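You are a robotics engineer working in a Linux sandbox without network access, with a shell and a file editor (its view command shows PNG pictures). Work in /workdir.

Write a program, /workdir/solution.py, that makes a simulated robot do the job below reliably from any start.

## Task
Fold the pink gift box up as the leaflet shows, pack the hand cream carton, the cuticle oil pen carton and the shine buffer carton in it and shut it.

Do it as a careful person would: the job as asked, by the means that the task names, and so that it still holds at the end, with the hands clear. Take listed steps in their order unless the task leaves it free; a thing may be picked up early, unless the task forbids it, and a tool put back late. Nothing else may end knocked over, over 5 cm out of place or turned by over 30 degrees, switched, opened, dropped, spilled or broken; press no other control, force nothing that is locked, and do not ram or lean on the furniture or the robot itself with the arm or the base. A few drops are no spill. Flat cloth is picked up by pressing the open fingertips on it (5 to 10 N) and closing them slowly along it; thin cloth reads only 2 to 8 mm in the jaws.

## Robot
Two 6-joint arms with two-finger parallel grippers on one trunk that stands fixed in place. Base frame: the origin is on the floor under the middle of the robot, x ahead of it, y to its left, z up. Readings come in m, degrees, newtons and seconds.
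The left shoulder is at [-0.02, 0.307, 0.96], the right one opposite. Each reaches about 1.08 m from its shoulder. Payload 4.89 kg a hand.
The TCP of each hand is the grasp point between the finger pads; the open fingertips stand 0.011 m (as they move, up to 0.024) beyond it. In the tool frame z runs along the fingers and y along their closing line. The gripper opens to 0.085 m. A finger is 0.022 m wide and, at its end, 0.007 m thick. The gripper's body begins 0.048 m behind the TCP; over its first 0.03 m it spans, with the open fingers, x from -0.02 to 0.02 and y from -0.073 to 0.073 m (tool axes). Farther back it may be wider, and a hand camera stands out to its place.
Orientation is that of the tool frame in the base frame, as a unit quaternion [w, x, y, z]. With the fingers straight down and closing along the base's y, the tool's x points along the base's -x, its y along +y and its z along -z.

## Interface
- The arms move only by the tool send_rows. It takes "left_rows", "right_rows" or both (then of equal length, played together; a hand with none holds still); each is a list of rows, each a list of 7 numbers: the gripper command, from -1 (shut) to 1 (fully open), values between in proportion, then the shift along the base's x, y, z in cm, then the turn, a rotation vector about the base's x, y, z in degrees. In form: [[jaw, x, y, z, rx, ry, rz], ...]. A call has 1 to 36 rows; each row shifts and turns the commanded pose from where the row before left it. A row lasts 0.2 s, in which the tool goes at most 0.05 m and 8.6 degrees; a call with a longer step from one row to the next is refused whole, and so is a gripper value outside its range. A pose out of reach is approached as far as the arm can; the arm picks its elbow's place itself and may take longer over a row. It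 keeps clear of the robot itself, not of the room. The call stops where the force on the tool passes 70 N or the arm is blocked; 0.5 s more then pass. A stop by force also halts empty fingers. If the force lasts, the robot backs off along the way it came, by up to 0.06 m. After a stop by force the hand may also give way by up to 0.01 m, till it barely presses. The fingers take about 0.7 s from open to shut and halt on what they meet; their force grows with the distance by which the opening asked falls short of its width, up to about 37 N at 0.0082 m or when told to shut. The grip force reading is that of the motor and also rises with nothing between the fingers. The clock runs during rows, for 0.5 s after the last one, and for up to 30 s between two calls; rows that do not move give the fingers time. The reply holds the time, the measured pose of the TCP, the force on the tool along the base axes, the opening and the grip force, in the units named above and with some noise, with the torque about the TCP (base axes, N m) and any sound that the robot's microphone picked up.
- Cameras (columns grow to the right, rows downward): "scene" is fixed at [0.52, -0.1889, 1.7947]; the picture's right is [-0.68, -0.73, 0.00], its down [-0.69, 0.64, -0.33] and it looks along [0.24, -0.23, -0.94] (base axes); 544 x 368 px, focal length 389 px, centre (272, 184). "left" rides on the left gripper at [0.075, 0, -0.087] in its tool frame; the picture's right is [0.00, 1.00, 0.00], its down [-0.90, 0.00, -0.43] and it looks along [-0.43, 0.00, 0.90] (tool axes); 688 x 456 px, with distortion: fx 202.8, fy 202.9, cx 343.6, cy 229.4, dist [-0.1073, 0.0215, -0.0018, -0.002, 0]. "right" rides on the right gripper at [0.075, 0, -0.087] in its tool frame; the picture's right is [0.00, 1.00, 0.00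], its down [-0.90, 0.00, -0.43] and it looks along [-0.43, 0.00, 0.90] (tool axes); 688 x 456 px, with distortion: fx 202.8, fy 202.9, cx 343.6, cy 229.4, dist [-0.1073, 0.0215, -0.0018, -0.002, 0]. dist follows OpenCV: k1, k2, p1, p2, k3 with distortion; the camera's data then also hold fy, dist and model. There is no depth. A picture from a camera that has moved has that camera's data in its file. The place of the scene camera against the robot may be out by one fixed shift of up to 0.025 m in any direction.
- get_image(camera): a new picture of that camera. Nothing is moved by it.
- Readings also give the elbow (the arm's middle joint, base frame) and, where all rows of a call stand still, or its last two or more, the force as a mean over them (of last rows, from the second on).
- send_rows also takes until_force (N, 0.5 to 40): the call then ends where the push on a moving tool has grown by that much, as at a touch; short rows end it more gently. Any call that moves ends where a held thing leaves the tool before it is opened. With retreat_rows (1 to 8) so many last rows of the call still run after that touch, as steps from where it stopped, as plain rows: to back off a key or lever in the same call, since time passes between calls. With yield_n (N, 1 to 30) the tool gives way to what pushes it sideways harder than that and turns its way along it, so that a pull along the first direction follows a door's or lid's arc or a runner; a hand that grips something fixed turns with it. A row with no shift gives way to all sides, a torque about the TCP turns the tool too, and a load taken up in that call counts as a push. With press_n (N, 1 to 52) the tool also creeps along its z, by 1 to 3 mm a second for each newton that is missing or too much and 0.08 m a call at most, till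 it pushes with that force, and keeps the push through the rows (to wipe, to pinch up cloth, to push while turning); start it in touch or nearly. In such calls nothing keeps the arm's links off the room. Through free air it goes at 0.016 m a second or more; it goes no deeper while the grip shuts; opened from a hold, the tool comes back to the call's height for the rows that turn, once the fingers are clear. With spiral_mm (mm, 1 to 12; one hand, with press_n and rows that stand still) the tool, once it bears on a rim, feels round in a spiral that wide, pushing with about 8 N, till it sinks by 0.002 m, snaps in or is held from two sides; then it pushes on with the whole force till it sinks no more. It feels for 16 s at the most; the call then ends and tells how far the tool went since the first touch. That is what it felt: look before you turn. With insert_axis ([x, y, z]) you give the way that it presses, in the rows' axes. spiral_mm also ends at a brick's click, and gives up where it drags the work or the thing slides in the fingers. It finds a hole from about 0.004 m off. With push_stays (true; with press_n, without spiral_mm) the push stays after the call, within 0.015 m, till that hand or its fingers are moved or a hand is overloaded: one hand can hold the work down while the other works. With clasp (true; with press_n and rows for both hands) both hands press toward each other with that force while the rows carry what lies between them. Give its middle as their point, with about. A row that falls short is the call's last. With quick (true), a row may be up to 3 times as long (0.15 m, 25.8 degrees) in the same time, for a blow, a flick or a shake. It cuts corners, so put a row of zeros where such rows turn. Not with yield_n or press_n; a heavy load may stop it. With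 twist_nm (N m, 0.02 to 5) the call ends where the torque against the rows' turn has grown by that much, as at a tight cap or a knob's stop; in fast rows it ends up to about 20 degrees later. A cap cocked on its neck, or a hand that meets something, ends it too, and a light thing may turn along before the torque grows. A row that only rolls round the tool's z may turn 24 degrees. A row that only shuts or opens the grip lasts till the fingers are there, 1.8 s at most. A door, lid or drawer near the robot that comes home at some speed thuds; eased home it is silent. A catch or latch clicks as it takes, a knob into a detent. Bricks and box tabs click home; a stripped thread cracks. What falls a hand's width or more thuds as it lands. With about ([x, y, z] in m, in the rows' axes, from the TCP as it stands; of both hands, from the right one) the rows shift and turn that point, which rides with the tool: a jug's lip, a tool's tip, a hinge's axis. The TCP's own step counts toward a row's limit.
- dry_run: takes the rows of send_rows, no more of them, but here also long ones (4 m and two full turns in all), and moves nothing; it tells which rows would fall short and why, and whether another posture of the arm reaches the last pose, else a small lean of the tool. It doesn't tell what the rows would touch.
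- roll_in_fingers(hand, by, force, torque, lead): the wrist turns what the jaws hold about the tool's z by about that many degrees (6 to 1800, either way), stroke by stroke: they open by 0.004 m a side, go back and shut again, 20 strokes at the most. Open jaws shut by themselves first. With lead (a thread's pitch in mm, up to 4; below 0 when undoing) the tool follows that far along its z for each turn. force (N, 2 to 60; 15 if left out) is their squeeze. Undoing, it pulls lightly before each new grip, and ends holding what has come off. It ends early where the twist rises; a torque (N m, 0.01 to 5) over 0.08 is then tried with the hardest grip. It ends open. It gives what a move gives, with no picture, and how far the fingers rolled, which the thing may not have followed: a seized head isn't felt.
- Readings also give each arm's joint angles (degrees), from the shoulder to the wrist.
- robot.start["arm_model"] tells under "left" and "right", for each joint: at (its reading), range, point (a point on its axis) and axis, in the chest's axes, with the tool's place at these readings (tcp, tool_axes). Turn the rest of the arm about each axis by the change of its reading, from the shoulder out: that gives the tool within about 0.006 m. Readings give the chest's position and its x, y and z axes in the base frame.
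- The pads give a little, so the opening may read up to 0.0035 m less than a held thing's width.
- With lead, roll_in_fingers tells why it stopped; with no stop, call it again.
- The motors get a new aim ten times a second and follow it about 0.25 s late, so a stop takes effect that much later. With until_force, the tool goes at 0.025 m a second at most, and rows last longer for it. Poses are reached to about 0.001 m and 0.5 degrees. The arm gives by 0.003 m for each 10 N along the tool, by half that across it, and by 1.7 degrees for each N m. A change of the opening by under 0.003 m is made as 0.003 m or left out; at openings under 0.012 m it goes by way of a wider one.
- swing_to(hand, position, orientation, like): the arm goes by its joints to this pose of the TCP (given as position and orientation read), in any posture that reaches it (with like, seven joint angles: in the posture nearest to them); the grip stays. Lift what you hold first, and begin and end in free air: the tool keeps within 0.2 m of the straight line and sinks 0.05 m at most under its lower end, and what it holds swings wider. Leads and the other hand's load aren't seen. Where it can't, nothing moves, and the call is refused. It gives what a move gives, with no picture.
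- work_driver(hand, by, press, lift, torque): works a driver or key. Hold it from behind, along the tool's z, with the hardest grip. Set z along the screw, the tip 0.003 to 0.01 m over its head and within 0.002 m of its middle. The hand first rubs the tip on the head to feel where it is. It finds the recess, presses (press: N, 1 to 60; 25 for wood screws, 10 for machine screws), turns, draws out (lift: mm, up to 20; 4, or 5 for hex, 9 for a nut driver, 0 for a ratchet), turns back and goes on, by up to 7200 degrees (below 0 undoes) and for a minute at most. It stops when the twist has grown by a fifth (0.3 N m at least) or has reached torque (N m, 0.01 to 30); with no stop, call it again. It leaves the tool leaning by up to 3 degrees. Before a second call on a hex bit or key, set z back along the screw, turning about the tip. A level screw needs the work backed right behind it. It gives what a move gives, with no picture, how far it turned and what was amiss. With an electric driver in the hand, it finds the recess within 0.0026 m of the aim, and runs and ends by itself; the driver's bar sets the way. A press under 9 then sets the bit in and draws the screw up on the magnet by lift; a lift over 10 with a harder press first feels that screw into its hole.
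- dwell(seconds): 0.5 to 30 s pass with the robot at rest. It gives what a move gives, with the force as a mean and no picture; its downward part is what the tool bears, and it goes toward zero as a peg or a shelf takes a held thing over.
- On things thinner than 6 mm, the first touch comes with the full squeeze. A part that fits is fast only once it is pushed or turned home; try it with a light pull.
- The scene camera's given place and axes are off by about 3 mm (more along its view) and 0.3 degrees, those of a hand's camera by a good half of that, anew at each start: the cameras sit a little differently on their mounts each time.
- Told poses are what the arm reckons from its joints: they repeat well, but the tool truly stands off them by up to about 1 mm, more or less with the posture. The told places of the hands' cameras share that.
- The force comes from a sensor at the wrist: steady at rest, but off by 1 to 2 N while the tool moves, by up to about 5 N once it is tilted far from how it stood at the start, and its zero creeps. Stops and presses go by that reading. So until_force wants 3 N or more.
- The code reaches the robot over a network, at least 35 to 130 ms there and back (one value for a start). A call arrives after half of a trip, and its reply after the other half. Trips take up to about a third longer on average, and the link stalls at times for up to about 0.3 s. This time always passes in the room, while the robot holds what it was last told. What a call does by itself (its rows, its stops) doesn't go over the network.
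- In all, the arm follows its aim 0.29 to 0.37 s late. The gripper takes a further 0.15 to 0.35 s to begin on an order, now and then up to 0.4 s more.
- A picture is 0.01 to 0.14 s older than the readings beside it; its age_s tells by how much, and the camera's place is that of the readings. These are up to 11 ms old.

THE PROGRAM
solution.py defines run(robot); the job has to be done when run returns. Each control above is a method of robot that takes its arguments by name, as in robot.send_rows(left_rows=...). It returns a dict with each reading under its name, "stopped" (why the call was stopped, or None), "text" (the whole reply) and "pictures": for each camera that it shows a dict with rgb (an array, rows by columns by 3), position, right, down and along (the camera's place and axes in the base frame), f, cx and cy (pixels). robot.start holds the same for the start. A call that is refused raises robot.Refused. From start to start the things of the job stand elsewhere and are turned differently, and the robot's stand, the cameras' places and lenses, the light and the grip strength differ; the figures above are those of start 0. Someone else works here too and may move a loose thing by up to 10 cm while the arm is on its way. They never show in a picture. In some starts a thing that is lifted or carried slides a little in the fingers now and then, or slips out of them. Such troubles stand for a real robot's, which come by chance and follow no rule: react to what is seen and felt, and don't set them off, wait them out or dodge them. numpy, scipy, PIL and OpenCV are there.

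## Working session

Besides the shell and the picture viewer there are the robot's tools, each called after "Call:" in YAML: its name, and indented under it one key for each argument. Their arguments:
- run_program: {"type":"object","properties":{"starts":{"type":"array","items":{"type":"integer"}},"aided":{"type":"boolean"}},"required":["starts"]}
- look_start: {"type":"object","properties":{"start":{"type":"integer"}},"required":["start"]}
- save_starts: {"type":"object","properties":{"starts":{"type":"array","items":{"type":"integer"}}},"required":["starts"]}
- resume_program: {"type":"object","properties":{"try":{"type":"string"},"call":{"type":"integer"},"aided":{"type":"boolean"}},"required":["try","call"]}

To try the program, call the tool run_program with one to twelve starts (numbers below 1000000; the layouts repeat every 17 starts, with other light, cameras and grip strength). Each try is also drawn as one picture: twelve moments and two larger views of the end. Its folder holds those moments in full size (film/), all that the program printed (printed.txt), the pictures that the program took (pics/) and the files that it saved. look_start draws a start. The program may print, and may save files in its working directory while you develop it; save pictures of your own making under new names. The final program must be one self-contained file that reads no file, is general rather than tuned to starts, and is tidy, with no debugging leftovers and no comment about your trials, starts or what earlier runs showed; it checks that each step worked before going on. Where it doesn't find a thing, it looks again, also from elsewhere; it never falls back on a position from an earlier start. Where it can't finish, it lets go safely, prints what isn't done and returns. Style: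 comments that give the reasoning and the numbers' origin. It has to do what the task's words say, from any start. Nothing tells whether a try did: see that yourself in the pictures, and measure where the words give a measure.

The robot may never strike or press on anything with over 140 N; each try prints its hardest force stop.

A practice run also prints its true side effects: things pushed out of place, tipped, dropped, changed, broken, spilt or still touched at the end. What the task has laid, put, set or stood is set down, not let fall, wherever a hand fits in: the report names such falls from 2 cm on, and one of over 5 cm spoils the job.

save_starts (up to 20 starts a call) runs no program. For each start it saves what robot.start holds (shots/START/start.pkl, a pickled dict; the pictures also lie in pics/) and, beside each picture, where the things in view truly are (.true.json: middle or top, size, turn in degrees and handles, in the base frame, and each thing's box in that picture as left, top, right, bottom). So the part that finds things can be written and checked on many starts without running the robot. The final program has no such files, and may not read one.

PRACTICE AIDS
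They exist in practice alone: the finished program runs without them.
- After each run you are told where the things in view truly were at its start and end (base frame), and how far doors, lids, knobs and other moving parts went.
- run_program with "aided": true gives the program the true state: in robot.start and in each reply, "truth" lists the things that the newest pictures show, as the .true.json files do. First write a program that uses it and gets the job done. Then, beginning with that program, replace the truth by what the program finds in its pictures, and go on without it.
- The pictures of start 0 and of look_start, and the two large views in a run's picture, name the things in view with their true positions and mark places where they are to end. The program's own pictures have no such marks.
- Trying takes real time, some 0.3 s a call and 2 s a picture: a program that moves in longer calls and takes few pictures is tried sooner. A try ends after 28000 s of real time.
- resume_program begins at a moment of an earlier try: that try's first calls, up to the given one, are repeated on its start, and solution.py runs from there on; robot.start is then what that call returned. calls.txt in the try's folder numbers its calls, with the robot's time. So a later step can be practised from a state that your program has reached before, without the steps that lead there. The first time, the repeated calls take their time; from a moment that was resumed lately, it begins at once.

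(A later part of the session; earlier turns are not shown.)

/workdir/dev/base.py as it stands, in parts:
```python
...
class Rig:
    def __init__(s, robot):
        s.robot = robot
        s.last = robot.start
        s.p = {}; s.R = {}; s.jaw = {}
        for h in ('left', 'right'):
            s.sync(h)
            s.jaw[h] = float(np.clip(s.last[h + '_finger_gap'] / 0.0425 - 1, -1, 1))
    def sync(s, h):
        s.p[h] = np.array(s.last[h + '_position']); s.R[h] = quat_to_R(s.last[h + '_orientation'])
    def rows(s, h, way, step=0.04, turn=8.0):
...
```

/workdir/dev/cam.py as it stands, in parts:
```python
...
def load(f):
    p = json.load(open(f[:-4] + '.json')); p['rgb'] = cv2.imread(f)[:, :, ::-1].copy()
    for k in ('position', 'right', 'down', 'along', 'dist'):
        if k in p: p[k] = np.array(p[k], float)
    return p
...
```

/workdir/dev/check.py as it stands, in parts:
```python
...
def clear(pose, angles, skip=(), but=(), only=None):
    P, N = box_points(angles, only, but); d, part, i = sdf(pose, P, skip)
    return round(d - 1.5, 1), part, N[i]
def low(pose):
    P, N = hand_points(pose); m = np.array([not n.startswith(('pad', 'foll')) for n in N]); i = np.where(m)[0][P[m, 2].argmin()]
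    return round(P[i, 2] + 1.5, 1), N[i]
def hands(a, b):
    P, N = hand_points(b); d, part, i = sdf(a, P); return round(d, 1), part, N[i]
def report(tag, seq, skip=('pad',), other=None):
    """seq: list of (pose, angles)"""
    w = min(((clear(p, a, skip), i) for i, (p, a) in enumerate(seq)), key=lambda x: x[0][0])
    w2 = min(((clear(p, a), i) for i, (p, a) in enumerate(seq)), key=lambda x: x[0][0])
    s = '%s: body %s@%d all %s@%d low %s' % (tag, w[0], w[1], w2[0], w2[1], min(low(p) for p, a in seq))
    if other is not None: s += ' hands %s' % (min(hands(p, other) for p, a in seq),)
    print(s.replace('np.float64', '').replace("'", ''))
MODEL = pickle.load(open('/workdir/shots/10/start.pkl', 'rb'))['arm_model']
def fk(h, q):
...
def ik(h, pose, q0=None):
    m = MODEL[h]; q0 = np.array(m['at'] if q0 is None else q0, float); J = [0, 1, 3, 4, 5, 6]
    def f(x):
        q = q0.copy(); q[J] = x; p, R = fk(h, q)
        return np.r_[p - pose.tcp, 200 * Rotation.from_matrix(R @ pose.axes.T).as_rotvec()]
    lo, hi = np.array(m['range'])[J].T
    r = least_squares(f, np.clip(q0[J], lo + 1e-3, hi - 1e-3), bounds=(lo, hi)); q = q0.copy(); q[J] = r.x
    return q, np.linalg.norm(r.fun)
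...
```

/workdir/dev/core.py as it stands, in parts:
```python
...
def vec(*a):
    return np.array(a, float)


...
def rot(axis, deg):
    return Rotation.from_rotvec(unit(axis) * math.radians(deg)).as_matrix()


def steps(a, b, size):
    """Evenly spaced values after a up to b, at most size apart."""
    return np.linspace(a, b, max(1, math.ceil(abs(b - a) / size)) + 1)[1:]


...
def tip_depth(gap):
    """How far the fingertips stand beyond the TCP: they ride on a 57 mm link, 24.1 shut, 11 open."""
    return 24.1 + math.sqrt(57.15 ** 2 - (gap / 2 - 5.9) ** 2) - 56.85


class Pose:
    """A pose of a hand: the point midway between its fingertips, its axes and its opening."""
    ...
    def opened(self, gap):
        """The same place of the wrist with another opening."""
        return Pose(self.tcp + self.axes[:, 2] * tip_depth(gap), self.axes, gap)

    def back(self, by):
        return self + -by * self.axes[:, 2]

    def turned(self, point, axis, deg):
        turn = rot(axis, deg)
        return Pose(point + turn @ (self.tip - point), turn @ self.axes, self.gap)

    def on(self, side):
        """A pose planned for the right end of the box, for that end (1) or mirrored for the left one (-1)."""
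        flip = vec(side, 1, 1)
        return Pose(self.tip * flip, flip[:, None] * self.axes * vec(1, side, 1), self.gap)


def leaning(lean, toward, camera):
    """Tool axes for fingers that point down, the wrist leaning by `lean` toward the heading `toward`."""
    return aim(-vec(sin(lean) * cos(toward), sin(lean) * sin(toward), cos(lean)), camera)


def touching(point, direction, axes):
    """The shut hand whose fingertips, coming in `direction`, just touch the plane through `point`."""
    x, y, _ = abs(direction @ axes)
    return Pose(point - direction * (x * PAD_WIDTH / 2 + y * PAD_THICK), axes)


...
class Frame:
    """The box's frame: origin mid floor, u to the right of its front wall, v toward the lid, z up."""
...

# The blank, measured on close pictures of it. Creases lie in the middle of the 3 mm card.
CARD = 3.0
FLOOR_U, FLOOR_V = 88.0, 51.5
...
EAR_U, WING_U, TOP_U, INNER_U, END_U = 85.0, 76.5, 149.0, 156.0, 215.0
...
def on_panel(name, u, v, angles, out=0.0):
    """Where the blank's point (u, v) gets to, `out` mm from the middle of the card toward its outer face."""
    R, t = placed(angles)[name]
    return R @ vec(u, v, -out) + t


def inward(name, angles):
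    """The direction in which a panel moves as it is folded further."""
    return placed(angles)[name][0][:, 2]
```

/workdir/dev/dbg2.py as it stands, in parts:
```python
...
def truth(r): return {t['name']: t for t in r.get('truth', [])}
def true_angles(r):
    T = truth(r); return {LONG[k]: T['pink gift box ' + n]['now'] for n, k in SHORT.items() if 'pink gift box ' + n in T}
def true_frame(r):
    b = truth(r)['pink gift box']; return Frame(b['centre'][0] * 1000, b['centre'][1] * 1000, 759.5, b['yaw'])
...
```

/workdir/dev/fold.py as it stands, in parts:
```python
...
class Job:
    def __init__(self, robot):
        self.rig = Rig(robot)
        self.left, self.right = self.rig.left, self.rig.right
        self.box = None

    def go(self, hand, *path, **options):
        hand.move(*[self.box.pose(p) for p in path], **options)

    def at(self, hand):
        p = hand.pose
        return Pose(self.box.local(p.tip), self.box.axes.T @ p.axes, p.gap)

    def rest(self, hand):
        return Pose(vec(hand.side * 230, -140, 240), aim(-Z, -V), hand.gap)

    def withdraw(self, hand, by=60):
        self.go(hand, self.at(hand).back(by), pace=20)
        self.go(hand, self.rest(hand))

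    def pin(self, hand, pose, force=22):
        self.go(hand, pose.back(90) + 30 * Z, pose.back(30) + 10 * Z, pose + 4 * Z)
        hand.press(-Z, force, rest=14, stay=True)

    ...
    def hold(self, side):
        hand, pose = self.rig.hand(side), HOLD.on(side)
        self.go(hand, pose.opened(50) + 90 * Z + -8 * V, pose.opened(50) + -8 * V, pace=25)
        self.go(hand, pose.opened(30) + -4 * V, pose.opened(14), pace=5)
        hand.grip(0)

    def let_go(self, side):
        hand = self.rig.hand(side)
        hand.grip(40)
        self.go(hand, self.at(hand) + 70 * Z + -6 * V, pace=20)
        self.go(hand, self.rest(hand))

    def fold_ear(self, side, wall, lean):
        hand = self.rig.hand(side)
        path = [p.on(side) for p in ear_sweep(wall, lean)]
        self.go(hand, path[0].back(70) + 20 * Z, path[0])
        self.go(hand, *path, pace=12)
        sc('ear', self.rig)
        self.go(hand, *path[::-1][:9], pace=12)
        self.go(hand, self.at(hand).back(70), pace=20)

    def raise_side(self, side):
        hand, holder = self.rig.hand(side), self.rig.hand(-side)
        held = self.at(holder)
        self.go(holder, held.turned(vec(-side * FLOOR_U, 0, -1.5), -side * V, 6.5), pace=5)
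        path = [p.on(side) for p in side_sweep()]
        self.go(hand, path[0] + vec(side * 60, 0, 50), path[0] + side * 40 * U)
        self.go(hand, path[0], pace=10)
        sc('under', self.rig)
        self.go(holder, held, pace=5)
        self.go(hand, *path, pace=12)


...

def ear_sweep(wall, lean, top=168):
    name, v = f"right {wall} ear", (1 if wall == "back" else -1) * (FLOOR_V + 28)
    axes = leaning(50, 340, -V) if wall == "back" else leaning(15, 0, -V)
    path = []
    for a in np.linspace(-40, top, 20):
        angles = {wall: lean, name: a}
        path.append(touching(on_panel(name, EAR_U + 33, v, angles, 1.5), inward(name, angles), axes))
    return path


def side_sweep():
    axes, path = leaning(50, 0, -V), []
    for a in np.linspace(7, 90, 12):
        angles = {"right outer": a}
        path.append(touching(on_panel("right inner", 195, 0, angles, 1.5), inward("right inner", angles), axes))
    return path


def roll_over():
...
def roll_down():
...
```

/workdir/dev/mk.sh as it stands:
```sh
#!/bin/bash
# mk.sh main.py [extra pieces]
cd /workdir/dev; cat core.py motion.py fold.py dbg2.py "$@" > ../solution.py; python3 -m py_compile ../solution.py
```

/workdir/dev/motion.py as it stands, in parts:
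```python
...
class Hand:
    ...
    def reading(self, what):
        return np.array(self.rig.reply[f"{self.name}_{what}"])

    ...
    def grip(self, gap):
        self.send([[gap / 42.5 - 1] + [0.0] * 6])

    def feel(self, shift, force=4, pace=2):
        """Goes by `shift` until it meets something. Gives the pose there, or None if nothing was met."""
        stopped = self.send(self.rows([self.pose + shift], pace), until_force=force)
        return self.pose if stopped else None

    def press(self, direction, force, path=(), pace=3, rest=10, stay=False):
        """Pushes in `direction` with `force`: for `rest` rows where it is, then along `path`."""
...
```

View /tmp/a.png

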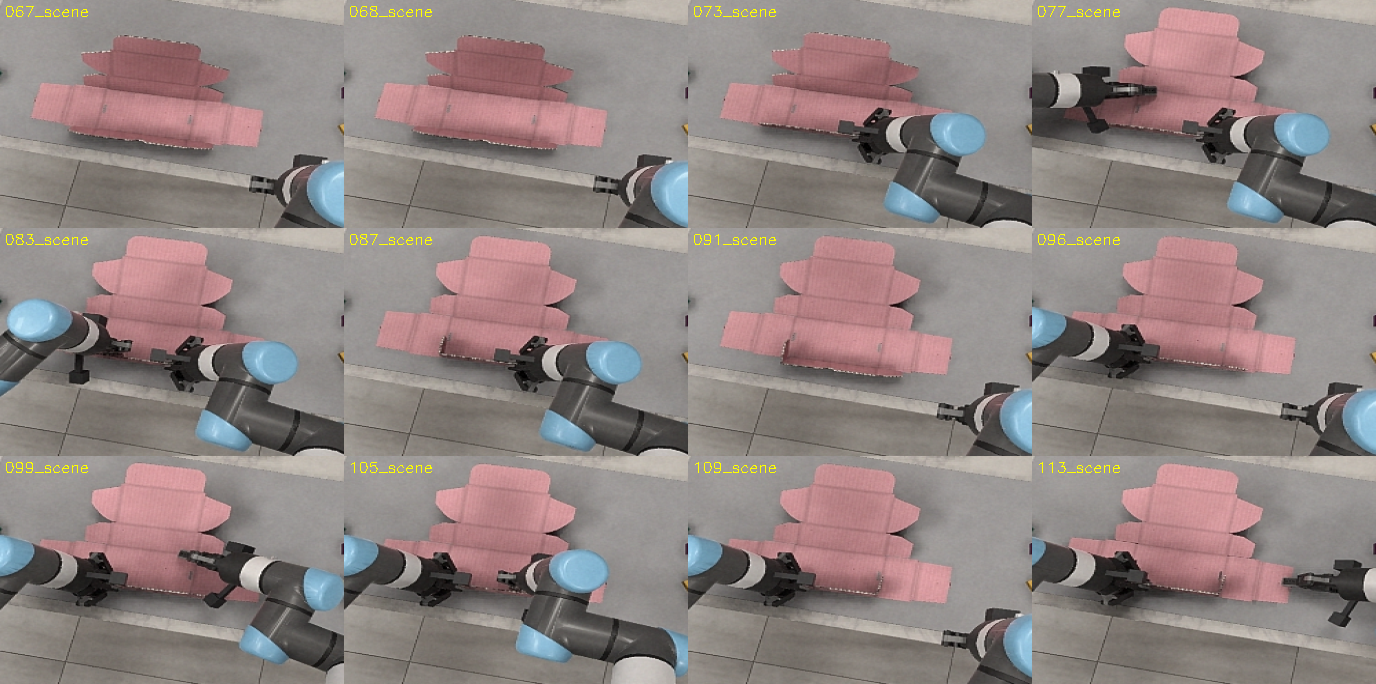

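```bash
cd /workdir; cat > dev/mock.py <<'E'
# offline run of the motion code: reports clearances of free moves (pace>=20), hand-hand gaps, reach
exec(open('/workdir/dev/check.py').read())
import traceback
for _f in ('motion', 'fold'): exec(compile(open('/workdir/dev/%s.py' % _f).read(), _f, 'exec'))
def st(*a, **k): pass
def sc(*a, **k): pass
class Mock:
    def __init__(s, F):
        s.start = {k: v for k, v in pickle.load(open('/workdir/shots/10/start.pkl', 'rb')).items() if k != 'pictures'}; s.start['stopped'] = None
        s.r = dict(s.start); s.q = {'left': None, 'right': None}; s.F = F; s.J = None; s.lim = 5
    def local(s, h, p, R, gap):
        return Pose(s.F.local(p + R[:, 2] * tip_depth(gap)), s.F.axes.T @ R, gap)
    def get(s, h):
        w, x, y, z = s.r[h + '_orientation']
        return np.array(s.r[h + '_position']) * 1000, Rotation.from_quat([x, y, z, w]).as_matrix(), s.r[h + '_finger_gap'] * 1000
    def send_rows(s, left_rows=None, right_rows=None, **o):
        fr = sys._getframe(); pace = 0; where = []
        while fr:
            if fr.f_code.co_name == 'move': pace = fr.f_locals['pace']
            if fr.f_code.co_filename == 'fold' and fr.f_code.co_name != 'go': where.append('%s:%d' % (fr.f_code.co_name, fr.f_lineno))
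            fr = fr.f_back
        for h, rows in (('left', left_rows), ('right', right_rows)):
            if not rows: continue
            if 'until_force' in o: rows = rows[:max(1, len(rows) // 2)]
            p, R, gap = s.get(h); other = s.local(h, *s.get('left' if h == 'right' else 'right')); w = (99,); hh = (99,); lo = (99,); e = 0; el = 180; w2 = 90; j6 = 0
            for r in rows:
                assert np.linalg.norm(r[1:4]) <= 5 and np.linalg.norm(r[4:]) <= 8.6
                n = 1 + int(np.linalg.norm(r[1:4]) * 10 / 8)
                for k in range(n):
                    p = p + np.array(r[1:4]) * 10 / n; R = Rotation.from_rotvec(np.radians(r[4:]) / n).as_matrix() @ R; gap = (r[0] + 1) * 42.5
                    P = s.local(h, p, R, gap)
                    if pace >= 20: w = min(w, clear(P, s.J.angles))
                hh = min(hh, hands(P, other)); lo = min(lo, low(P))
                s.q[h], er = ik(h, Pose(p + R[:, 2] * tip_depth(gap), R, gap), s.q[h]); e = max(e, er); el = min(el, abs(s.q[h][3])); w2 = min(w2, abs(s.q[h][5])); j6 = max(j6, abs(s.q[h][6]))
            x, y, z, ww = Rotation.from_matrix(R).as_quat()
            s.r.update({h + '_position': p / 1000, h + '_orientation': [ww, x, y, z], h + '_finger_gap': gap / 1000})
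            msg = [('box', w)] * int(w[0] < s.lim) + [('hands', hh)] * int(hh[0] < 20) + [('low', lo)] * int(lo[0] < 6) + [('ik', round(e))] * int(e > 1) + [('elbow', round(el))] * int(el < 25) + [('wrist2', round(w2))] * int(w2 < 20) + [('j6', round(j6))] * int(j6 > 165)
            if msg: print(h[0].upper(), '<'.join(where), str(msg).replace('np.float64', '').replace("'", '').replace('(', '').replace(')', ''))
        return dict(s.r, stopped='touch' if 'until_force' in o else None)
def job(x=735, y=-200, yaw=-90, **angles):
    m = Mock(Frame(x, y, 759.5, yaw)); J = Job(m); m.J = J; J.box = m.F; J.angles = {k.replace('_', ' '): v for k, v in angles.items()}
    J.left.grip(0); J.right.grip(0); J.go(J.left, J.rest(J.left), pace=19); J.go(J.right, J.rest(J.right), pace=19); return J
E
python3 - <<'E'
s=open('dev/fold.py').read()
s=s.replace("        self.box = None\n","        self.box, self.angles = None, {}\n")
s=s.replace('''    def fold_ear(self, side, wall, lean):
        hand = self.rig.hand(side)
        path = [p.on(side) for p in ear_sweep(wall, lean)]
        self.go(hand, path[0].back(70) + 20 * Z, path[0])
''','''    def fold_ear(self, side, wall):
        hand = self.rig.hand(side)
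        path = [p.on(side) for p in ear_sweep(wall, self.angles[wall])]
        aside = side * 55 * U if wall == "back" else 45 * Z
        self.go(hand, path[0] + 1.5 * aside + 50 * Z, path[0] + aside, path[0], pace=25)
''').replace('''        self.go(hand, *path[::-1][:9], pace=12)
''','''        self.go(hand, *path[::-1][:9], pace=12)
        self.angles[f"{hand.name} {wall} ear"] = 86
''').replace('''        hand.grip(0)

    def let_go''','''        hand.grip(0)
        self.angles["front"] = 90

    def let_go''').replace('''        hand.grip(40)
''','''        hand.grip(50)
        self.angles["front"] = 69
''').replace('''        self.go(holder, held.turned(vec(-side * FLOOR_U, 0, -1.5), -side * V, 6.5), pace=5)
''','''        self.go(holder, held + vec(0, 2, 19), held + vec(0, 7, 38), pace=8)
''').replace('''        self.go(holder, held, pace=5)
''','''        self.go(holder, held + vec(0, 2, 19), held, pace=8)
''').replace('''on_panel("right inner", 195, 0, angles, 1.5), inward("right inner", angles), axes))''','''on_panel("right inner", 195, np.interp(a, [15, 60], [-25, 0]), angles, 1.5), inward("right inner", angles), axes))''')
s=s.replace('''        self.go(hand, self.at(hand) + 70 * Z + -6 * V, pace=20)
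        self.go(hand, self.rest(hand))
''','''        self.go(hand, self.at(hand) + 70 * Z + -10 * V, pace=20)
        self.go(hand, self.rest(hand).opened(0))
''')
open('dev/fold.py','w').write(s)
E
cat > /tmp/m1.py <<'E'
exec(open('/workdir/dev/mock.py').read())
J=job(front=68,back=68); L,R=J.left,J.right
J.hold(1); J.fold_ear(-1,'back'); J.fold_ear(-1,'front'); J.go(L,J.rest(L)); J.let_go(1); J.hold(-1); J.fold_ear(1,'back'); J.fold_ear(1,'front'); J.go(R,J.rest(R)); J.raise_side(1)
E
time python3 /tmp/m1.py
```

```text
L fold_ear:88 [box, -1.9, knuck-1, left back ear]
L fold_ear:93 [box, 2.8, foll-1, left front ear]
R let_go:81 [box, 2.8, pad-1, front]
L hold:72 [box, 2.5, link-1, left front ear]
R fold_ear:88 [box, -1.9, knuck1, right back ear]
R fold_ear:93 [box, 2.8, foll1, right front ear]
real	0m11.664s
user	0m11.612s
sys	0m0.097s
```

```bash
cd /workdir; python3 - <<'E'
s=open('dev/fold.py').read()
a=s.index('def ear_sweep'); b=s.index('def side_sweep')
s=s[:a]+'''def ear_sweep(wall, lean, top=168):
    name, v = f"right {wall} ear", (1 if wall == "back" else -1) * (FLOOR_V + 28)
    path = []
    for a in np.linspace(-30, top, 20):
        angles = {wall: lean, name: a}
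        axes = leaning(15, 0, -V)
        if wall == "back":
            axes = rot(U, (lean - 90) * np.interp(a, [30, 120], [1, 0])) @ leaning(50, np.interp(a, [30, 150], [0, -18]), -V)
        path.append(touching(on_panel(name, EAR_U + 33, v, angles, 1.5), inward(name, angles), axes))
    return path


'''+s[b:]
open('dev/fold.py','w').write(s)
E
python3 /tmp/m1.py
cat > dev/x2.py <<'E'

def run(robot):
    J = Job(robot); g = J.rig; L, R = J.left, J.right
    L.gap = R.gap = 0; J.angles = dict(front=68, back=67)
    J.box = true_frame(sc('start', g, full=True))
    J.hold(1); J.box = true_frame(sc('held', g))
    J.fold_ear(-1, 'back'); J.fold_ear(-1, 'front'); J.go(L, J.rest(L))
    J.let_go(1); r = sc('free', g); J.box = true_frame(r); J.angles['back'] = true_angles(r).get('back', 67)
    J.hold(-1)
    J.fold_ear(1, 'back'); J.fold_ear(1, 'front'); J.go(R, J.rest(R)); sc('ears', g, full=True)
    J.raise_side(1); sc('raised', g); sc('', g, 'right')
    P = roll_over()
    for i in range(0, 9, 3): J.go(R, *P[i:i + 3], pace=10); sc('over', g, 'right')
    P = roll_down()
    J.go(R, P[0], pace=3); sc('open', g, 'right')
    for i in range(1, 10, 3): J.go(R, *P[i:i + 3], pace=3); st('', g); sc('down', g, 'right')
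    R.grip(0); st('', g); print(R.reading('finger_gap')); sc('squeezed', g, 'right')
    R.grip(30); J.go(R, J.at(R) + 80 * Z, pace=20); sc('end', g, 'right'); J.go(R, J.rest(R)); sc('end', g, full=True)
E
dev/mk.sh x2.py
```

```text
L fold_ear:93 [box, -0.2, foll-1, left front ear]
R let_go:81 [box, 2.8, pad-1, front]
L hold:72 [box, 2.5, link-1, left front ear]
R fold_ear:93 [box, -0.3, foll1, right front ear]
```

```bash
cd /workdir; sed -i 's/self.go(hand, \*path\[::-1\]\[:9\], pace=12)/self.go(hand, *path[::-1][:12], pace=12)/' dev/fold.py; dev/mk.sh x2.py
```

```text
(no output)
```

Call:
resume_program:
  try: "017_start10"
  call: 49
  aided: true

```text
start 10: the program ran to its end; ended at 236 s after 64 calls; force stops 0; side effects: gift front is still touched; picture: runs/019_start10/film.png
truly, at the start (base frame, m): pink gift box middle [0.734, -0.215, 0.759], turned -91.0 degrees; hand cream carton middle [0.786, 0.14, 0.767], turned 76.0 degrees; pink gift box inside top [0.738, -0.215, 0.761], turned -91.0 degrees; cuticle oil pen carton middle [0.742, -0.612, 0.766], turned 35.0 degrees; shine buffer carton middle [0.876, -0.611, 0.766], turned -82.0 degrees; pink gift box left front ear middle [0.655, -0.107, 0.759], turned to -0.0 degrees (shut 90.0, open 0.0); pink gift box left inner wall middle [0.737, -0.029, 0.759], turned to -0.0 degrees (shut 90.0, open 0.0); pink gift box left wall top middle [0.737, -0.062, 0.759], turned to -0.0 degrees (shut 90.0, open 0.0); pink gift box left outer wall middle [0.736, -0.096, 0.759], turned to 0.0 degrees (shut 90.0, open 0.0); pink gift box front wall middle [0.653, -0.214, 0.759], turned to 0.0 degrees (shut 90.0, open 0.0); pink gift box left back ear middle [0.816, -0.109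, 0.759], turned to 0.0 degrees (shut 90.0, open 0.0); pink gift box right inner wall middle [0.732, -0.401, 0.759], turned to -0.0 degrees (shut 90.0, open 0.0); pink gift box right front ear middle [0.652, -0.322, 0.759], turned to -0.0 degrees (shut 90.0, open 0.0); pink gift box right wall top middle [0.732, -0.368, 0.759], turned to -0.0 degrees (shut 90.0, open 0.0); pink gift box right outer wall middle [0.733, -0.334, 0.759], turned to 0.0 degrees (shut 90.0, open 0.0); pink gift box back wall middle [0.817, -0.216, 0.759], turned to -0.0 degrees (shut 90.0, open 0.0)
truly, at the end (base frame, m): pink gift box middle [0.741, -0.211, 0.76], turned -87.0 degrees; hand cream carton middle [0.787, 0.14, 0.767], turned 76.0 degrees; pink gift box inside top [0.745, -0.211, 0.761], turned -87.0 degrees; cuticle oil pen carton middle [0.742, -0.612, 0.766], turned 35.0 degrees; shine buffer carton middle [0.876, -0.611, 0.766], turned -82.0 degrees; pink gift box left front ear middle [0.708, -0.127, 0.789], turned to 86.9 degrees (shut 90.0, open 0.0); pink gift box front wall middle [0.69, -0.214, 0.79], turned to 89.7 degrees (shut 90.0, open 0.0); pink gift box left outer wall middle [0.735, -0.092, 0.76], turned to 0.3 degrees (shut 90.0, open 0.0); pink gift box left back ear middle [0.783, -0.119, 0.796], turned to 78.0 degrees (shut 90.0, open 0.0); pink gift box left wall top middle [0.733, -0.059, 0.76], turned to 0.1 degrees (shut 90.0, open 0.0); pink gift box back wall middle [0.808, -0.208, 0.786], turned to 60.7 degrees (shut 90.0, open 0.0); pink gift box right front ear middle [0.717, -0.299, 0.789], turned to 86.0 degrees (shut 90.0, open 0.0); pink gift box left inner wall middle [0.731, -0.026, 0.76], turned to -0.0 degrees (shut 90.0, open 0.0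); pink gift box right inner wall middle [0.747, -0.31, 0.824], turned to 69.0 degrees (shut 90.0, open 0.0); pink gift box left lid wing middle [0.831, -0.111, 0.862], turned to 34.4 degrees (shut 90.0, open 0.0); pink gift box right outer wall middle [0.747, -0.319, 0.784], turned to 50.5 degrees (shut 90.0, open 0.0)
truly, parts that move: pink gift box left front ear turns from 90 (shut) to 0 (open) degrees: -0 at the start, -0 to 167.1 on the way, 86.9 at the end; pink gift box left inner wall turns from 90 (shut) to 0 (open) degrees: -0 at the start, -0 to -0 on the way, -0 at the end; pink gift box left wall top turns from 90 (shut) to 0 (open) degrees: -0 at the start, -0 to 0.1 on the way, 0.1 at the end; pink gift box left outer wall turns from 90 (shut) to 0 (open) degrees: 0 at the start, 0 to 0.3 on the way, 0.3 at the end; pink gift box front wall turns from 90 (shut) to 0 (open) degrees: 0 at the start, 0 to 90.1 on the way, 89.7 at the end; pink gift box left back ear turns from 90 (shut) to 0 (open) degrees: 0 at the start, -1.3 to 150.4 on the way, 78 at the end; pink gift box right inner wall turns from 90 (shut) to 0 (open) degrees: -0 at the start, -0 to 122.1 on the way, 69 at the end; pink gift box right front ear turns from 90 (shut) to 0 (open) degrees: -0 at the start, -0 to 163.3 on the way, 86 at the end
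start L-1,-0,0 R0,0,-0 741,-213,759/-88 t0 rbe=-1 rw=-1 
held L-0,-0,0 R1,0,3 741,-215,759/-88 t0 F=90 B=65 
ear L-2,-0,0 R0,-3,4 742,-218,760/-89 t0 B=57 lbe=150 lw=35 
ear L0,0,-0 R0,-2,5 741,-215,760/-88 t0 B=55 lfe=167 lbe=78 
free L0,-0,0 R1,0,0 742,-216,759/-87 t0 lfe=87 
ear L-0,0,0 R1,-3,1 742,-210,760/-87 t1 B=57 rbe=147 
ear L-1,0,0 R2,-1,-1 741,-210,760/-87 t0 rfe=163 rbe=76 
ears L-0,-1,0 R-0,0,-1 741,-211,760/-87 t0 F=90 B=56 lfe=87 rfe=84 lbe=78 rbe=76 lw=34 
under L-1,-1,-0 R1,-2,-1 745,-210,779/-87 t22 F=68 ro=3 
raised L-1,-1,0 R1,-2,-0 741,-211,760/-87 t1 F=90 rfe=89 rbe=84 ro=81 rt=7 ri=6 
 L-1,-1,0 R1,-2,-0  
over L-1,-0,-0 R1,-3,1 rfe=90 rbe=90 ro=90 rt=12 ri=10 
over L-1,-1,-0 R1,-1,2 741,-211,760/-87 t0 rbe=92 rt=43 ri=14 
over L-0,-2,-1 R-1,0,2 B=58 rbe=96 rt=71 ri=21 
open L-0,-2,-1 R1,1,1 rfe=89 rbe=83 ro=79 rt=74 ri=28 
 L-0,-2,-1 R-0,1,2 rbe=86 ro=83 rt=54 ri=73 
down L-0,-2,-1 R-0,1,2  
 L-1,-3,-0 R-0,2,2 741,-212,760/-87 t0 rbe=89 ro=88 ri=100 
down L-1,-3,-0 R-0,2,2  
 L2,-11,-1 R-2,12,4 741,-215,760/-87 t0 B=60 ro=90 rt=56 ri=116 
down L2,-11,-1 R-2,12,4  
 L1,-10,-1 R-2,7,4 741,-214,760/-87 t0 rfe=90 rbe=90 rt=57 ri=122 
0.0092
squeezed L1,-10,-1 R-2,7,4  
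end L-0,-1,1 R-0,-0,-0 741,-211,760/-87 t0 rfe=86 rbe=76 ro=51 rt=39 ri=69 
end L-0,-2,0 R-0,1,-0 741,-211,760/-87 t0 F=90 B=61 lfe=87 rfe=86 lbe=78 ro=50 ri=69 lw=34
```

```bash
cd /workdir
cat > dev/x3.py <<'E'

def run(robot):
    J = Job(robot); g = J.rig; L, R = J.left, J.right
    L.gap = R.gap = 0
    J.box = true_frame(sc('start', g, full=True))
    J.pin(L, touching(vec(-165, 0, 1.5), -Z, leaning(35, 180, -V)), 25)
    def P(a): return touching(on_panel("front", 25, -100, {"front": a}, 1.5), inward("front", {"front": a}), leaning(np.interp(a, [110, 160], [45, 20]), 270, U))
    J.go(R, P(50).back(60), P(50)); robot.get_image(camera='left')
    g.reply = robot.dwell(seconds=1); F0 = R.reading('force'); cur = 50
    def to(a):
        nonlocal cur
        J.go(R, *[P(x) for x in steps(cur, a, 5)], pace=8); cur = a
        g.reply = robot.dwell(seconds=0.6); A = true_angles(g.reply); f = (R.reading('force') - F0) @ J.box.axes
        print(a, f, 'n %.1f' % (-f @ inward('front', {'front': A.get('front', a)})), A.get('front'), A.get('left front ear'), truth(g.reply)['pink gift box']['centre'])
        return np.linalg.norm(f)
    for a in (75, 82, 90, 100, 115, 130, 145, 155, 165): to(a)
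    for f in (15, 25, 35, 48):
        R.press(-Z, f, rest=12, stay=True); A = true_angles(g.reply); print('press', f, R.reading('force') - F0, J.at(R).tip, A.get('front'), A.get('left front ear'), g.reply['text'][-100:] if 'ound' in g.reply['text'] else '')
    robot.get_image(camera='left')
    for a in (160, 145, 130, 115, 100, 90, 70): to(a)
    J.withdraw(R); J.withdraw(L); sc('end', g, full=True)
E
dev/mk.sh x3.py
```

```text
(no output)
```

Call:
resume_program:
  try: "017_start10"
  call: 49
  aided: true

```text
start 10: the program ran to its end; ended at 192 s after 48 calls; force stops 0; side effects: none; picture: runs/020_start10/film.png
truly, at the start (base frame, m): pink gift box middle [0.734, -0.215, 0.759], turned -91.0 degrees; hand cream carton middle [0.786, 0.14, 0.767], turned 76.0 degrees; pink gift box inside top [0.738, -0.215, 0.761], turned -91.0 degrees; cuticle oil pen carton middle [0.742, -0.612, 0.766], turned 35.0 degrees; shine buffer carton middle [0.876, -0.611, 0.766], turned -82.0 degrees; pink gift box left front ear middle [0.655, -0.107, 0.759], turned to -0.0 degrees (shut 90.0, open 0.0); pink gift box left inner wall middle [0.737, -0.029, 0.759], turned to -0.0 degrees (shut 90.0, open 0.0); pink gift box left wall top middle [0.737, -0.062, 0.759], turned to -0.0 degrees (shut 90.0, open 0.0); pink gift box left outer wall middle [0.736, -0.096, 0.759], turned to 0.0 degrees (shut 90.0, open 0.0); pink gift box front wall middle [0.653, -0.214, 0.759], turned to 0.0 degrees (shut 90.0, open 0.0); pink gift box left back ear middle [0.816, -0.109, 0.759], turned to 0.0 degrees (shut 90.0, open 0.0); pink gift box right inner wall middle [0.732, -0.401, 0.759], turned to -0.0 degrees (shut 90.0, open 0.0); pink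 gift box right front ear middle [0.652, -0.322, 0.759], turned to -0.0 degrees (shut 90.0, open 0.0); pink gift box right wall top middle [0.732, -0.368, 0.759], turned to -0.0 degrees (shut 90.0, open 0.0); pink gift box right outer wall middle [0.733, -0.334, 0.759], turned to 0.0 degrees (shut 90.0, open 0.0); pink gift box back wall middle [0.817, -0.216, 0.759], turned to -0.0 degrees (shut 90.0, open 0.0)
truly, at the end (base frame, m): pink gift box middle [0.744, -0.213, 0.759], turned -87.0 degrees; hand cream carton middle [0.788, 0.139, 0.767], turned 76.0 degrees; pink gift box inside top [0.748, -0.213, 0.761], turned -87.0 degrees; cuticle oil pen carton middle [0.743, -0.613, 0.766], turned 35.0 degrees; shine buffer carton middle [0.877, -0.612, 0.766], turned -82.0 degrees; pink gift box right front ear middle [0.686, -0.317, 0.791], turned to -45.1 degrees (shut 90.0, open 0.0); pink gift box left front ear middle [0.677, -0.116, 0.791], turned to -45.1 degrees (shut 90.0, open 0.0); pink gift box left inner wall middle [0.735, -0.028, 0.76], turned to 0.3 degrees (shut 90.0, open 0.0); pink gift box right inner wall middle [0.753, -0.399, 0.76], turned to -0.0 degrees (shut 90.0, open 0.0); pink gift box left wall top middle [0.737, -0.061, 0.76], turned to -0.4 degrees (shut 90.0, open 0.0); pink gift box right wall top middle [0.752, -0.366, 0.76], turned to 0.0 degrees (shut 90.0, open 0.0); pink gift box left lid wing middle [0.833, -0.11, 0.862], turned to 0.0 degrees (shut 90.0, open 0.0); pink gift box right lid wing middle [0.843, -0.308, 0.862], turned to -1.3 degrees (shut 90.0, open 0.0); pink gift box left outer wall middle [0.739, -0.095, 0.76], turned to 0.0 degrees (shut 90.0, open 0.0); pink gift box right outer wall middle [0.75, -0.332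, 0.76], turned to 0.3 degrees (shut 90.0, open 0.0); pink gift box left back ear middle [0.802, -0.103, 0.786], turned to -1.3 degrees (shut 90.0, open 0.0)
truly, parts that move: pink gift box left front ear turns from 90 (shut) to 0 (open) degrees: -0 at the start, -78.8 to -0 on the way, -45.1 at the end; pink gift box left inner wall turns from 90 (shut) to 0 (open) degrees: -0 at the start, -0 to 0.4 on the way, 0.3 at the end; pink gift box left wall top turns from 90 (shut) to 0 (open) degrees: -0 at the start, -0.4 to 0.1 on the way, -0.4 at the end; pink gift box left outer wall turns from 90 (shut) to 0 (open) degrees: 0 at the start, -0.2 to 0.1 on the way, 0 at the end; pink gift box front wall turns from 90 (shut) to 0 (open) degrees: 0 at the start, 0 to 166.3 on the way, 99.2 at the end; pink gift box left back ear turns from 90 (shut) to 0 (open) degrees: 0 at the start, -1.3 to 0 on the way, -1.3 at the end; pink gift box right inner wall turns from 90 (shut) to 0 (open) degrees: -0 at the start, -0 to -0 on the way, -0 at the end; pink gift box right front ear turns from 90 (shut) to 0 (open) degrees: -0 at the start, -78.8 to -0 on the way, -45.1 at the end
start L-1,-0,0 R0,0,-0 741,-213,759/-88 t0 rbe=-1 rw=-1 
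75 [ 0.4 -0.5 -0.6] n 0.6 75.2 -0.0 [0.741, -0.213, 0.76]
82 [ 0.4 -0.1 -0.3] n 0.2 80.4 -0.0 [0.742, -0.213, 0.76]
90 [ 0.6 -0.3  1.8] n 0.2 86.5 -0.0 [0.742, -0.213, 0.759]
100 [ 1.3 -0.7 -0.7] n 0.7 96.6 -0.0 [0.742, -0.213, 0.759]
115 [ 1.2 -1.1  0.2] n 1.1 111.0 -0.0 [0.743, -0.213, 0.759]
130 [-1.  -1.3  3.6] n 3.2 126.4 -0.0 [0.743, -0.213, 0.759]
145 [ 0.2 -3.3  5. ] n 6.0 140.0 -6.8 [0.743, -0.213, 0.759]
155 [-0.4 -7.4 13.7] n 15.5 147.2 -22.6 [0.743, -0.213, 0.759]
165 [ -1.  -11.2  22.7] n 25.3 156.7 -52.8 [0.743, -0.213, 0.759]
press 15 [-3.3  1.5 15.4] [24.9 -3.8 15.1] 162.0 -75.4 
press 25 [-6.5  0.4 26.5] [25.  -3.3 14.1] 163.3 -78.8 
press 35 [-9.6 -0.3 37.2] [24.7 -2.6 13. ] 164.4 -78.8 
press 48 [-9.4 -0.3 48.8] [25.1 -2.1 11.5] 166.2 -78.7 
160 [-1.   4.6 37. ] n 34.3 164.0 -78.8 [0.744, -0.213, 0.759]
145 [0.3 1.  7.8] n 6.9 158.5 -68.2 [0.744, -0.213, 0.759]
130 [-0.6  0.   0.8] n 0.5 127.5 -45.1 [0.744, -0.213, 0.759]
115 [-0.6  0.7  0.3] n -0.6 109.5 -45.1 [0.744, -0.213, 0.759]
100 [-0.1  0.7  0.4] n -0.6 99.2 -45.1 [0.744, -0.213, 0.759]
90 [-0.1  0.8  0.7] n -0.7 99.2 -45.1 [0.744, -0.213, 0.759]
70 [0.3 0.4 0.9] n -0.2 99.2 -45.1 [0.744, -0.213, 0.759]
end L-0,0,-0 R0,1,-1 744,-213,759/-87 t0 lfe=-45 rfe=-45 lbe=-1 rw=-1
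```

```bash
cd /workdir; cat > dev/x3.py <<'E'

def run(robot):
    J = Job(robot); g = J.rig; L, R = J.left, J.right
    L.gap = R.gap = 0
    J.box = true_frame(sc('start', g, full=True))
    J.pin(L, touching(vec(-165, 0, 1.5), -Z, leaning(35, 180, -V)), 25)
    def P(a): return touching(on_panel("front", 25, -100, {"front": a}, 1.5), inward("front", {"front": a}), leaning(np.interp(a, [110, 160], [45, 20]), 270, U))
    J.go(R, P(50).back(60), P(50)); robot.get_image(camera='left')
    cur = 50
    def to(a):
        nonlocal cur
        J.go(R, *[P(x) for x in steps(cur, a, 8)], pace=10); cur = a
    def A():
        a = true_angles(g.reply); return a.get('front'), a.get('left front ear')
    for top, hold, force in ((140, 0, 0), (140, 0, 0), (140, 10, 0), (140, 30, 0), (140, 60, 0), (152, 0, 0), (152, 30, 0), (160, 0, 15), (160, 0, 15), (160, 20, 15), (160, 0, 30), (160, 0, 45)):
        to(top)
        if force: R.press(-Z, force, rest=10, stay=True)
        h = hold
        while h > 0: g.reply = robot.dwell(seconds=min(h, 30)); h -= 30
        a = A(); f = R.reading('force')
        if force: J.go(R, J.at(R) + 10 * Z); J.go(R, P(top - 15)); cur = top - 15
        to(58); b = A(); g.reply = robot.dwell(seconds=5); print(top, hold, force, f, a, '->', b, A())
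    J.withdraw(R); J.withdraw(L)
E
dev/mk.sh x3.py
```

```text
(no output)
```

Call:
resume_program:
  try: "017_start10"
  call: 49
  aided: true

```text
start 10: the program ran to its end; ended at 455 s after 66 calls; force stops 0; side effects: none; picture: runs/021_start10/film.png
truly, at the start (base frame, m): pink gift box middle [0.734, -0.215, 0.759], turned -91.0 degrees; hand cream carton middle [0.786, 0.14, 0.767], turned 76.0 degrees; pink gift box inside top [0.738, -0.215, 0.761], turned -91.0 degrees; cuticle oil pen carton middle [0.742, -0.612, 0.766], turned 35.0 degrees; shine buffer carton middle [0.876, -0.611, 0.766], turned -82.0 degrees; pink gift box left front ear middle [0.655, -0.107, 0.759], turned to -0.0 degrees (shut 90.0, open 0.0); pink gift box left inner wall middle [0.737, -0.029, 0.759], turned to -0.0 degrees (shut 90.0, open 0.0); pink gift box left wall top middle [0.737, -0.062, 0.759], turned to -0.0 degrees (shut 90.0, open 0.0); pink gift box left outer wall middle [0.736, -0.096, 0.759], turned to 0.0 degrees (shut 90.0, open 0.0); pink gift box front wall middle [0.653, -0.214, 0.759], turned to 0.0 degrees (shut 90.0, open 0.0); pink gift box left back ear middle [0.816, -0.109, 0.759], turned to 0.0 degrees (shut 90.0, open 0.0); pink gift box right inner wall middle [0.732, -0.401, 0.759], turned to -0.0 degrees (shut 90.0, open 0.0); pink gift box right front ear middle [0.652, -0.322, 0.759], turned to -0.0 degrees (shut 90.0, open 0.0); pink gift box right wall top middle [0.732, -0.368, 0.759], turned to -0.0 degrees (shut 90.0, open 0.0); pink gift box right outer wall middle [0.733, -0.334, 0.759], turned to 0.0 degrees (shut 90.0, open 0.0); pink gift box back wall middle [0.817, -0.216, 0.759], turned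 to -0.0 degrees (shut 90.0, open 0.0)
truly, at the end (base frame, m): pink gift box middle [0.748, -0.213, 0.759], turned -86.0 degrees; hand cream carton middle [0.788, 0.14, 0.767], turned 76.0 degrees; pink gift box inside top [0.752, -0.213, 0.761], turned -86.0 degrees; cuticle oil pen carton middle [0.743, -0.612, 0.766], turned 35.0 degrees; shine buffer carton middle [0.877, -0.611, 0.766], turned -82.0 degrees; pink gift box left front ear middle [0.678, -0.116, 0.79], turned to -44.2 degrees (shut 90.0, open 0.0); pink gift box right front ear middle [0.692, -0.318, 0.79], turned to -44.2 degrees (shut 90.0, open 0.0); pink gift box left inner wall middle [0.736, -0.028, 0.759], turned to 0.3 degrees (shut 90.0, open 0.0); pink gift box right inner wall middle [0.761, -0.398, 0.76], turned to -0.0 degrees (shut 90.0, open 0.0); pink gift box left wall top middle [0.738, -0.06, 0.76], turned to -0.4 degrees (shut 90.0, open 0.0); pink gift box right wall top middle [0.758, -0.365, 0.76], turned to 0.0 degrees (shut 90.0, open 0.0); pink gift box left lid wing middle [0.835, -0.108, 0.862], turned to -0.0 degrees (shut 90.0, open 0.0); pink gift box left outer wall middle [0.74, -0.094, 0.76], turned to 0.0 degrees (shut 90.0, open 0.0); pink gift box right lid wing middle [0.849, -0.306, 0.862], turned to -1.2 degrees (shut 90.0, open 0.0); pink gift box right outer wall middle [0.756, -0.332, 0.76], turned to 0.3 degrees (shut 90.0, open 0.0); pink gift box left back ear middle [0.804, -0.102, 0.786], turned to -1.2 degrees (shut 90.0, open 0.0)
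truly, parts that move: pink gift box left front ear turns from 90 (shut) to 0 (open) degrees: -0 at the start, -78.8 to -0 on the way, -44.2 at the end; pink gift box left inner wall turns from 90 (shut) to 0 (open) degrees: -0 at the start, -0 to 0.4 on the way, 0.3 at the end; pink gift box left wall top turns from 90 (shut) to 0 (open) degrees: -0 at the start, -0.4 to 0.1 on the way, -0.4 at the end; pink gift box left outer wall turns from 90 (shut) to 0 (open) degrees: 0 at the start, 0 to 0 on the way, 0 at the end; pink gift box front wall turns from 90 (shut) to 0 (open) degrees: 0 at the start, 0 to 164.5 on the way, 97.8 at the end; pink gift box left back ear turns from 90 (shut) to 0 (open) degrees: 0 at the start, -1.3 to 0 on the way, -1.2 at the end; pink gift box right inner wall turns from 90 (shut) to 0 (open) degrees: -0 at the start, -0 to -0 on the way, -0 at the end; pink gift box right front ear turns from 90 (shut) to 0 (open) degrees: -0 at the start, -78.8 to -0 on the way, -44.2 at the end
start L-1,-0,0 R0,0,-0 741,-213,759/-88 t0 rbe=-1 rw=-1 
140 0 0 [-4.9 -0.3  0.6] (136.2, -1.3) -> (72.5, -1.4) (72.5, -1.4)
140 0 0 [-3.4 -1.4  1. ] (136.2, -1.8) -> (74.8, -1.4) (74.8, -1.4)
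140 10 0 [-1.9  0.8  1.9] (135.5, -1.5) -> (80.2, -1.4) (80.2, -1.4)
140 30 0 [-2.2 -1.5  1.4] (135.1, -1.5) -> (80.2, -1.4) (80.2, -1.4)
140 60 0 [-1.5 -0.9  1.3] (134.5, -1.4) -> (80.2, -1.4) (80.2, -1.4)
152 0 0 [-10.   -1.2  10.9] (141.0, -6.4) -> (81.7, -1.0) (81.7, -1.0)
152 30 0 [-3.3 -0.4  5.6] (144.1, -17.2) -> (86.0, -6.3) (86.0, -6.3)
160 0 15 [-8.6  0.7 13.5] (149.6, -29.8) -> (87.9, -11.4) (87.9, -11.4)
160 0 15 [-7.8 -2.1 13.5] (150.1, -32.3) -> (88.7, -13.6) (88.7, -13.6)
160 20 15 [ 0.5  0.9 14.1] (161.4, -73.8) -> (96.7, -41.9) (96.7, -41.9)
160 0 30 [-0.1  0.1 28.7] (163.0, -77.8) -> (97.1, -42.9) (97.1, -42.9)
160 0 45 [-5.2 -1.7 44.5] (164.5, -78.8) -> (97.8, -44.2) (97.8, -44.2)
```

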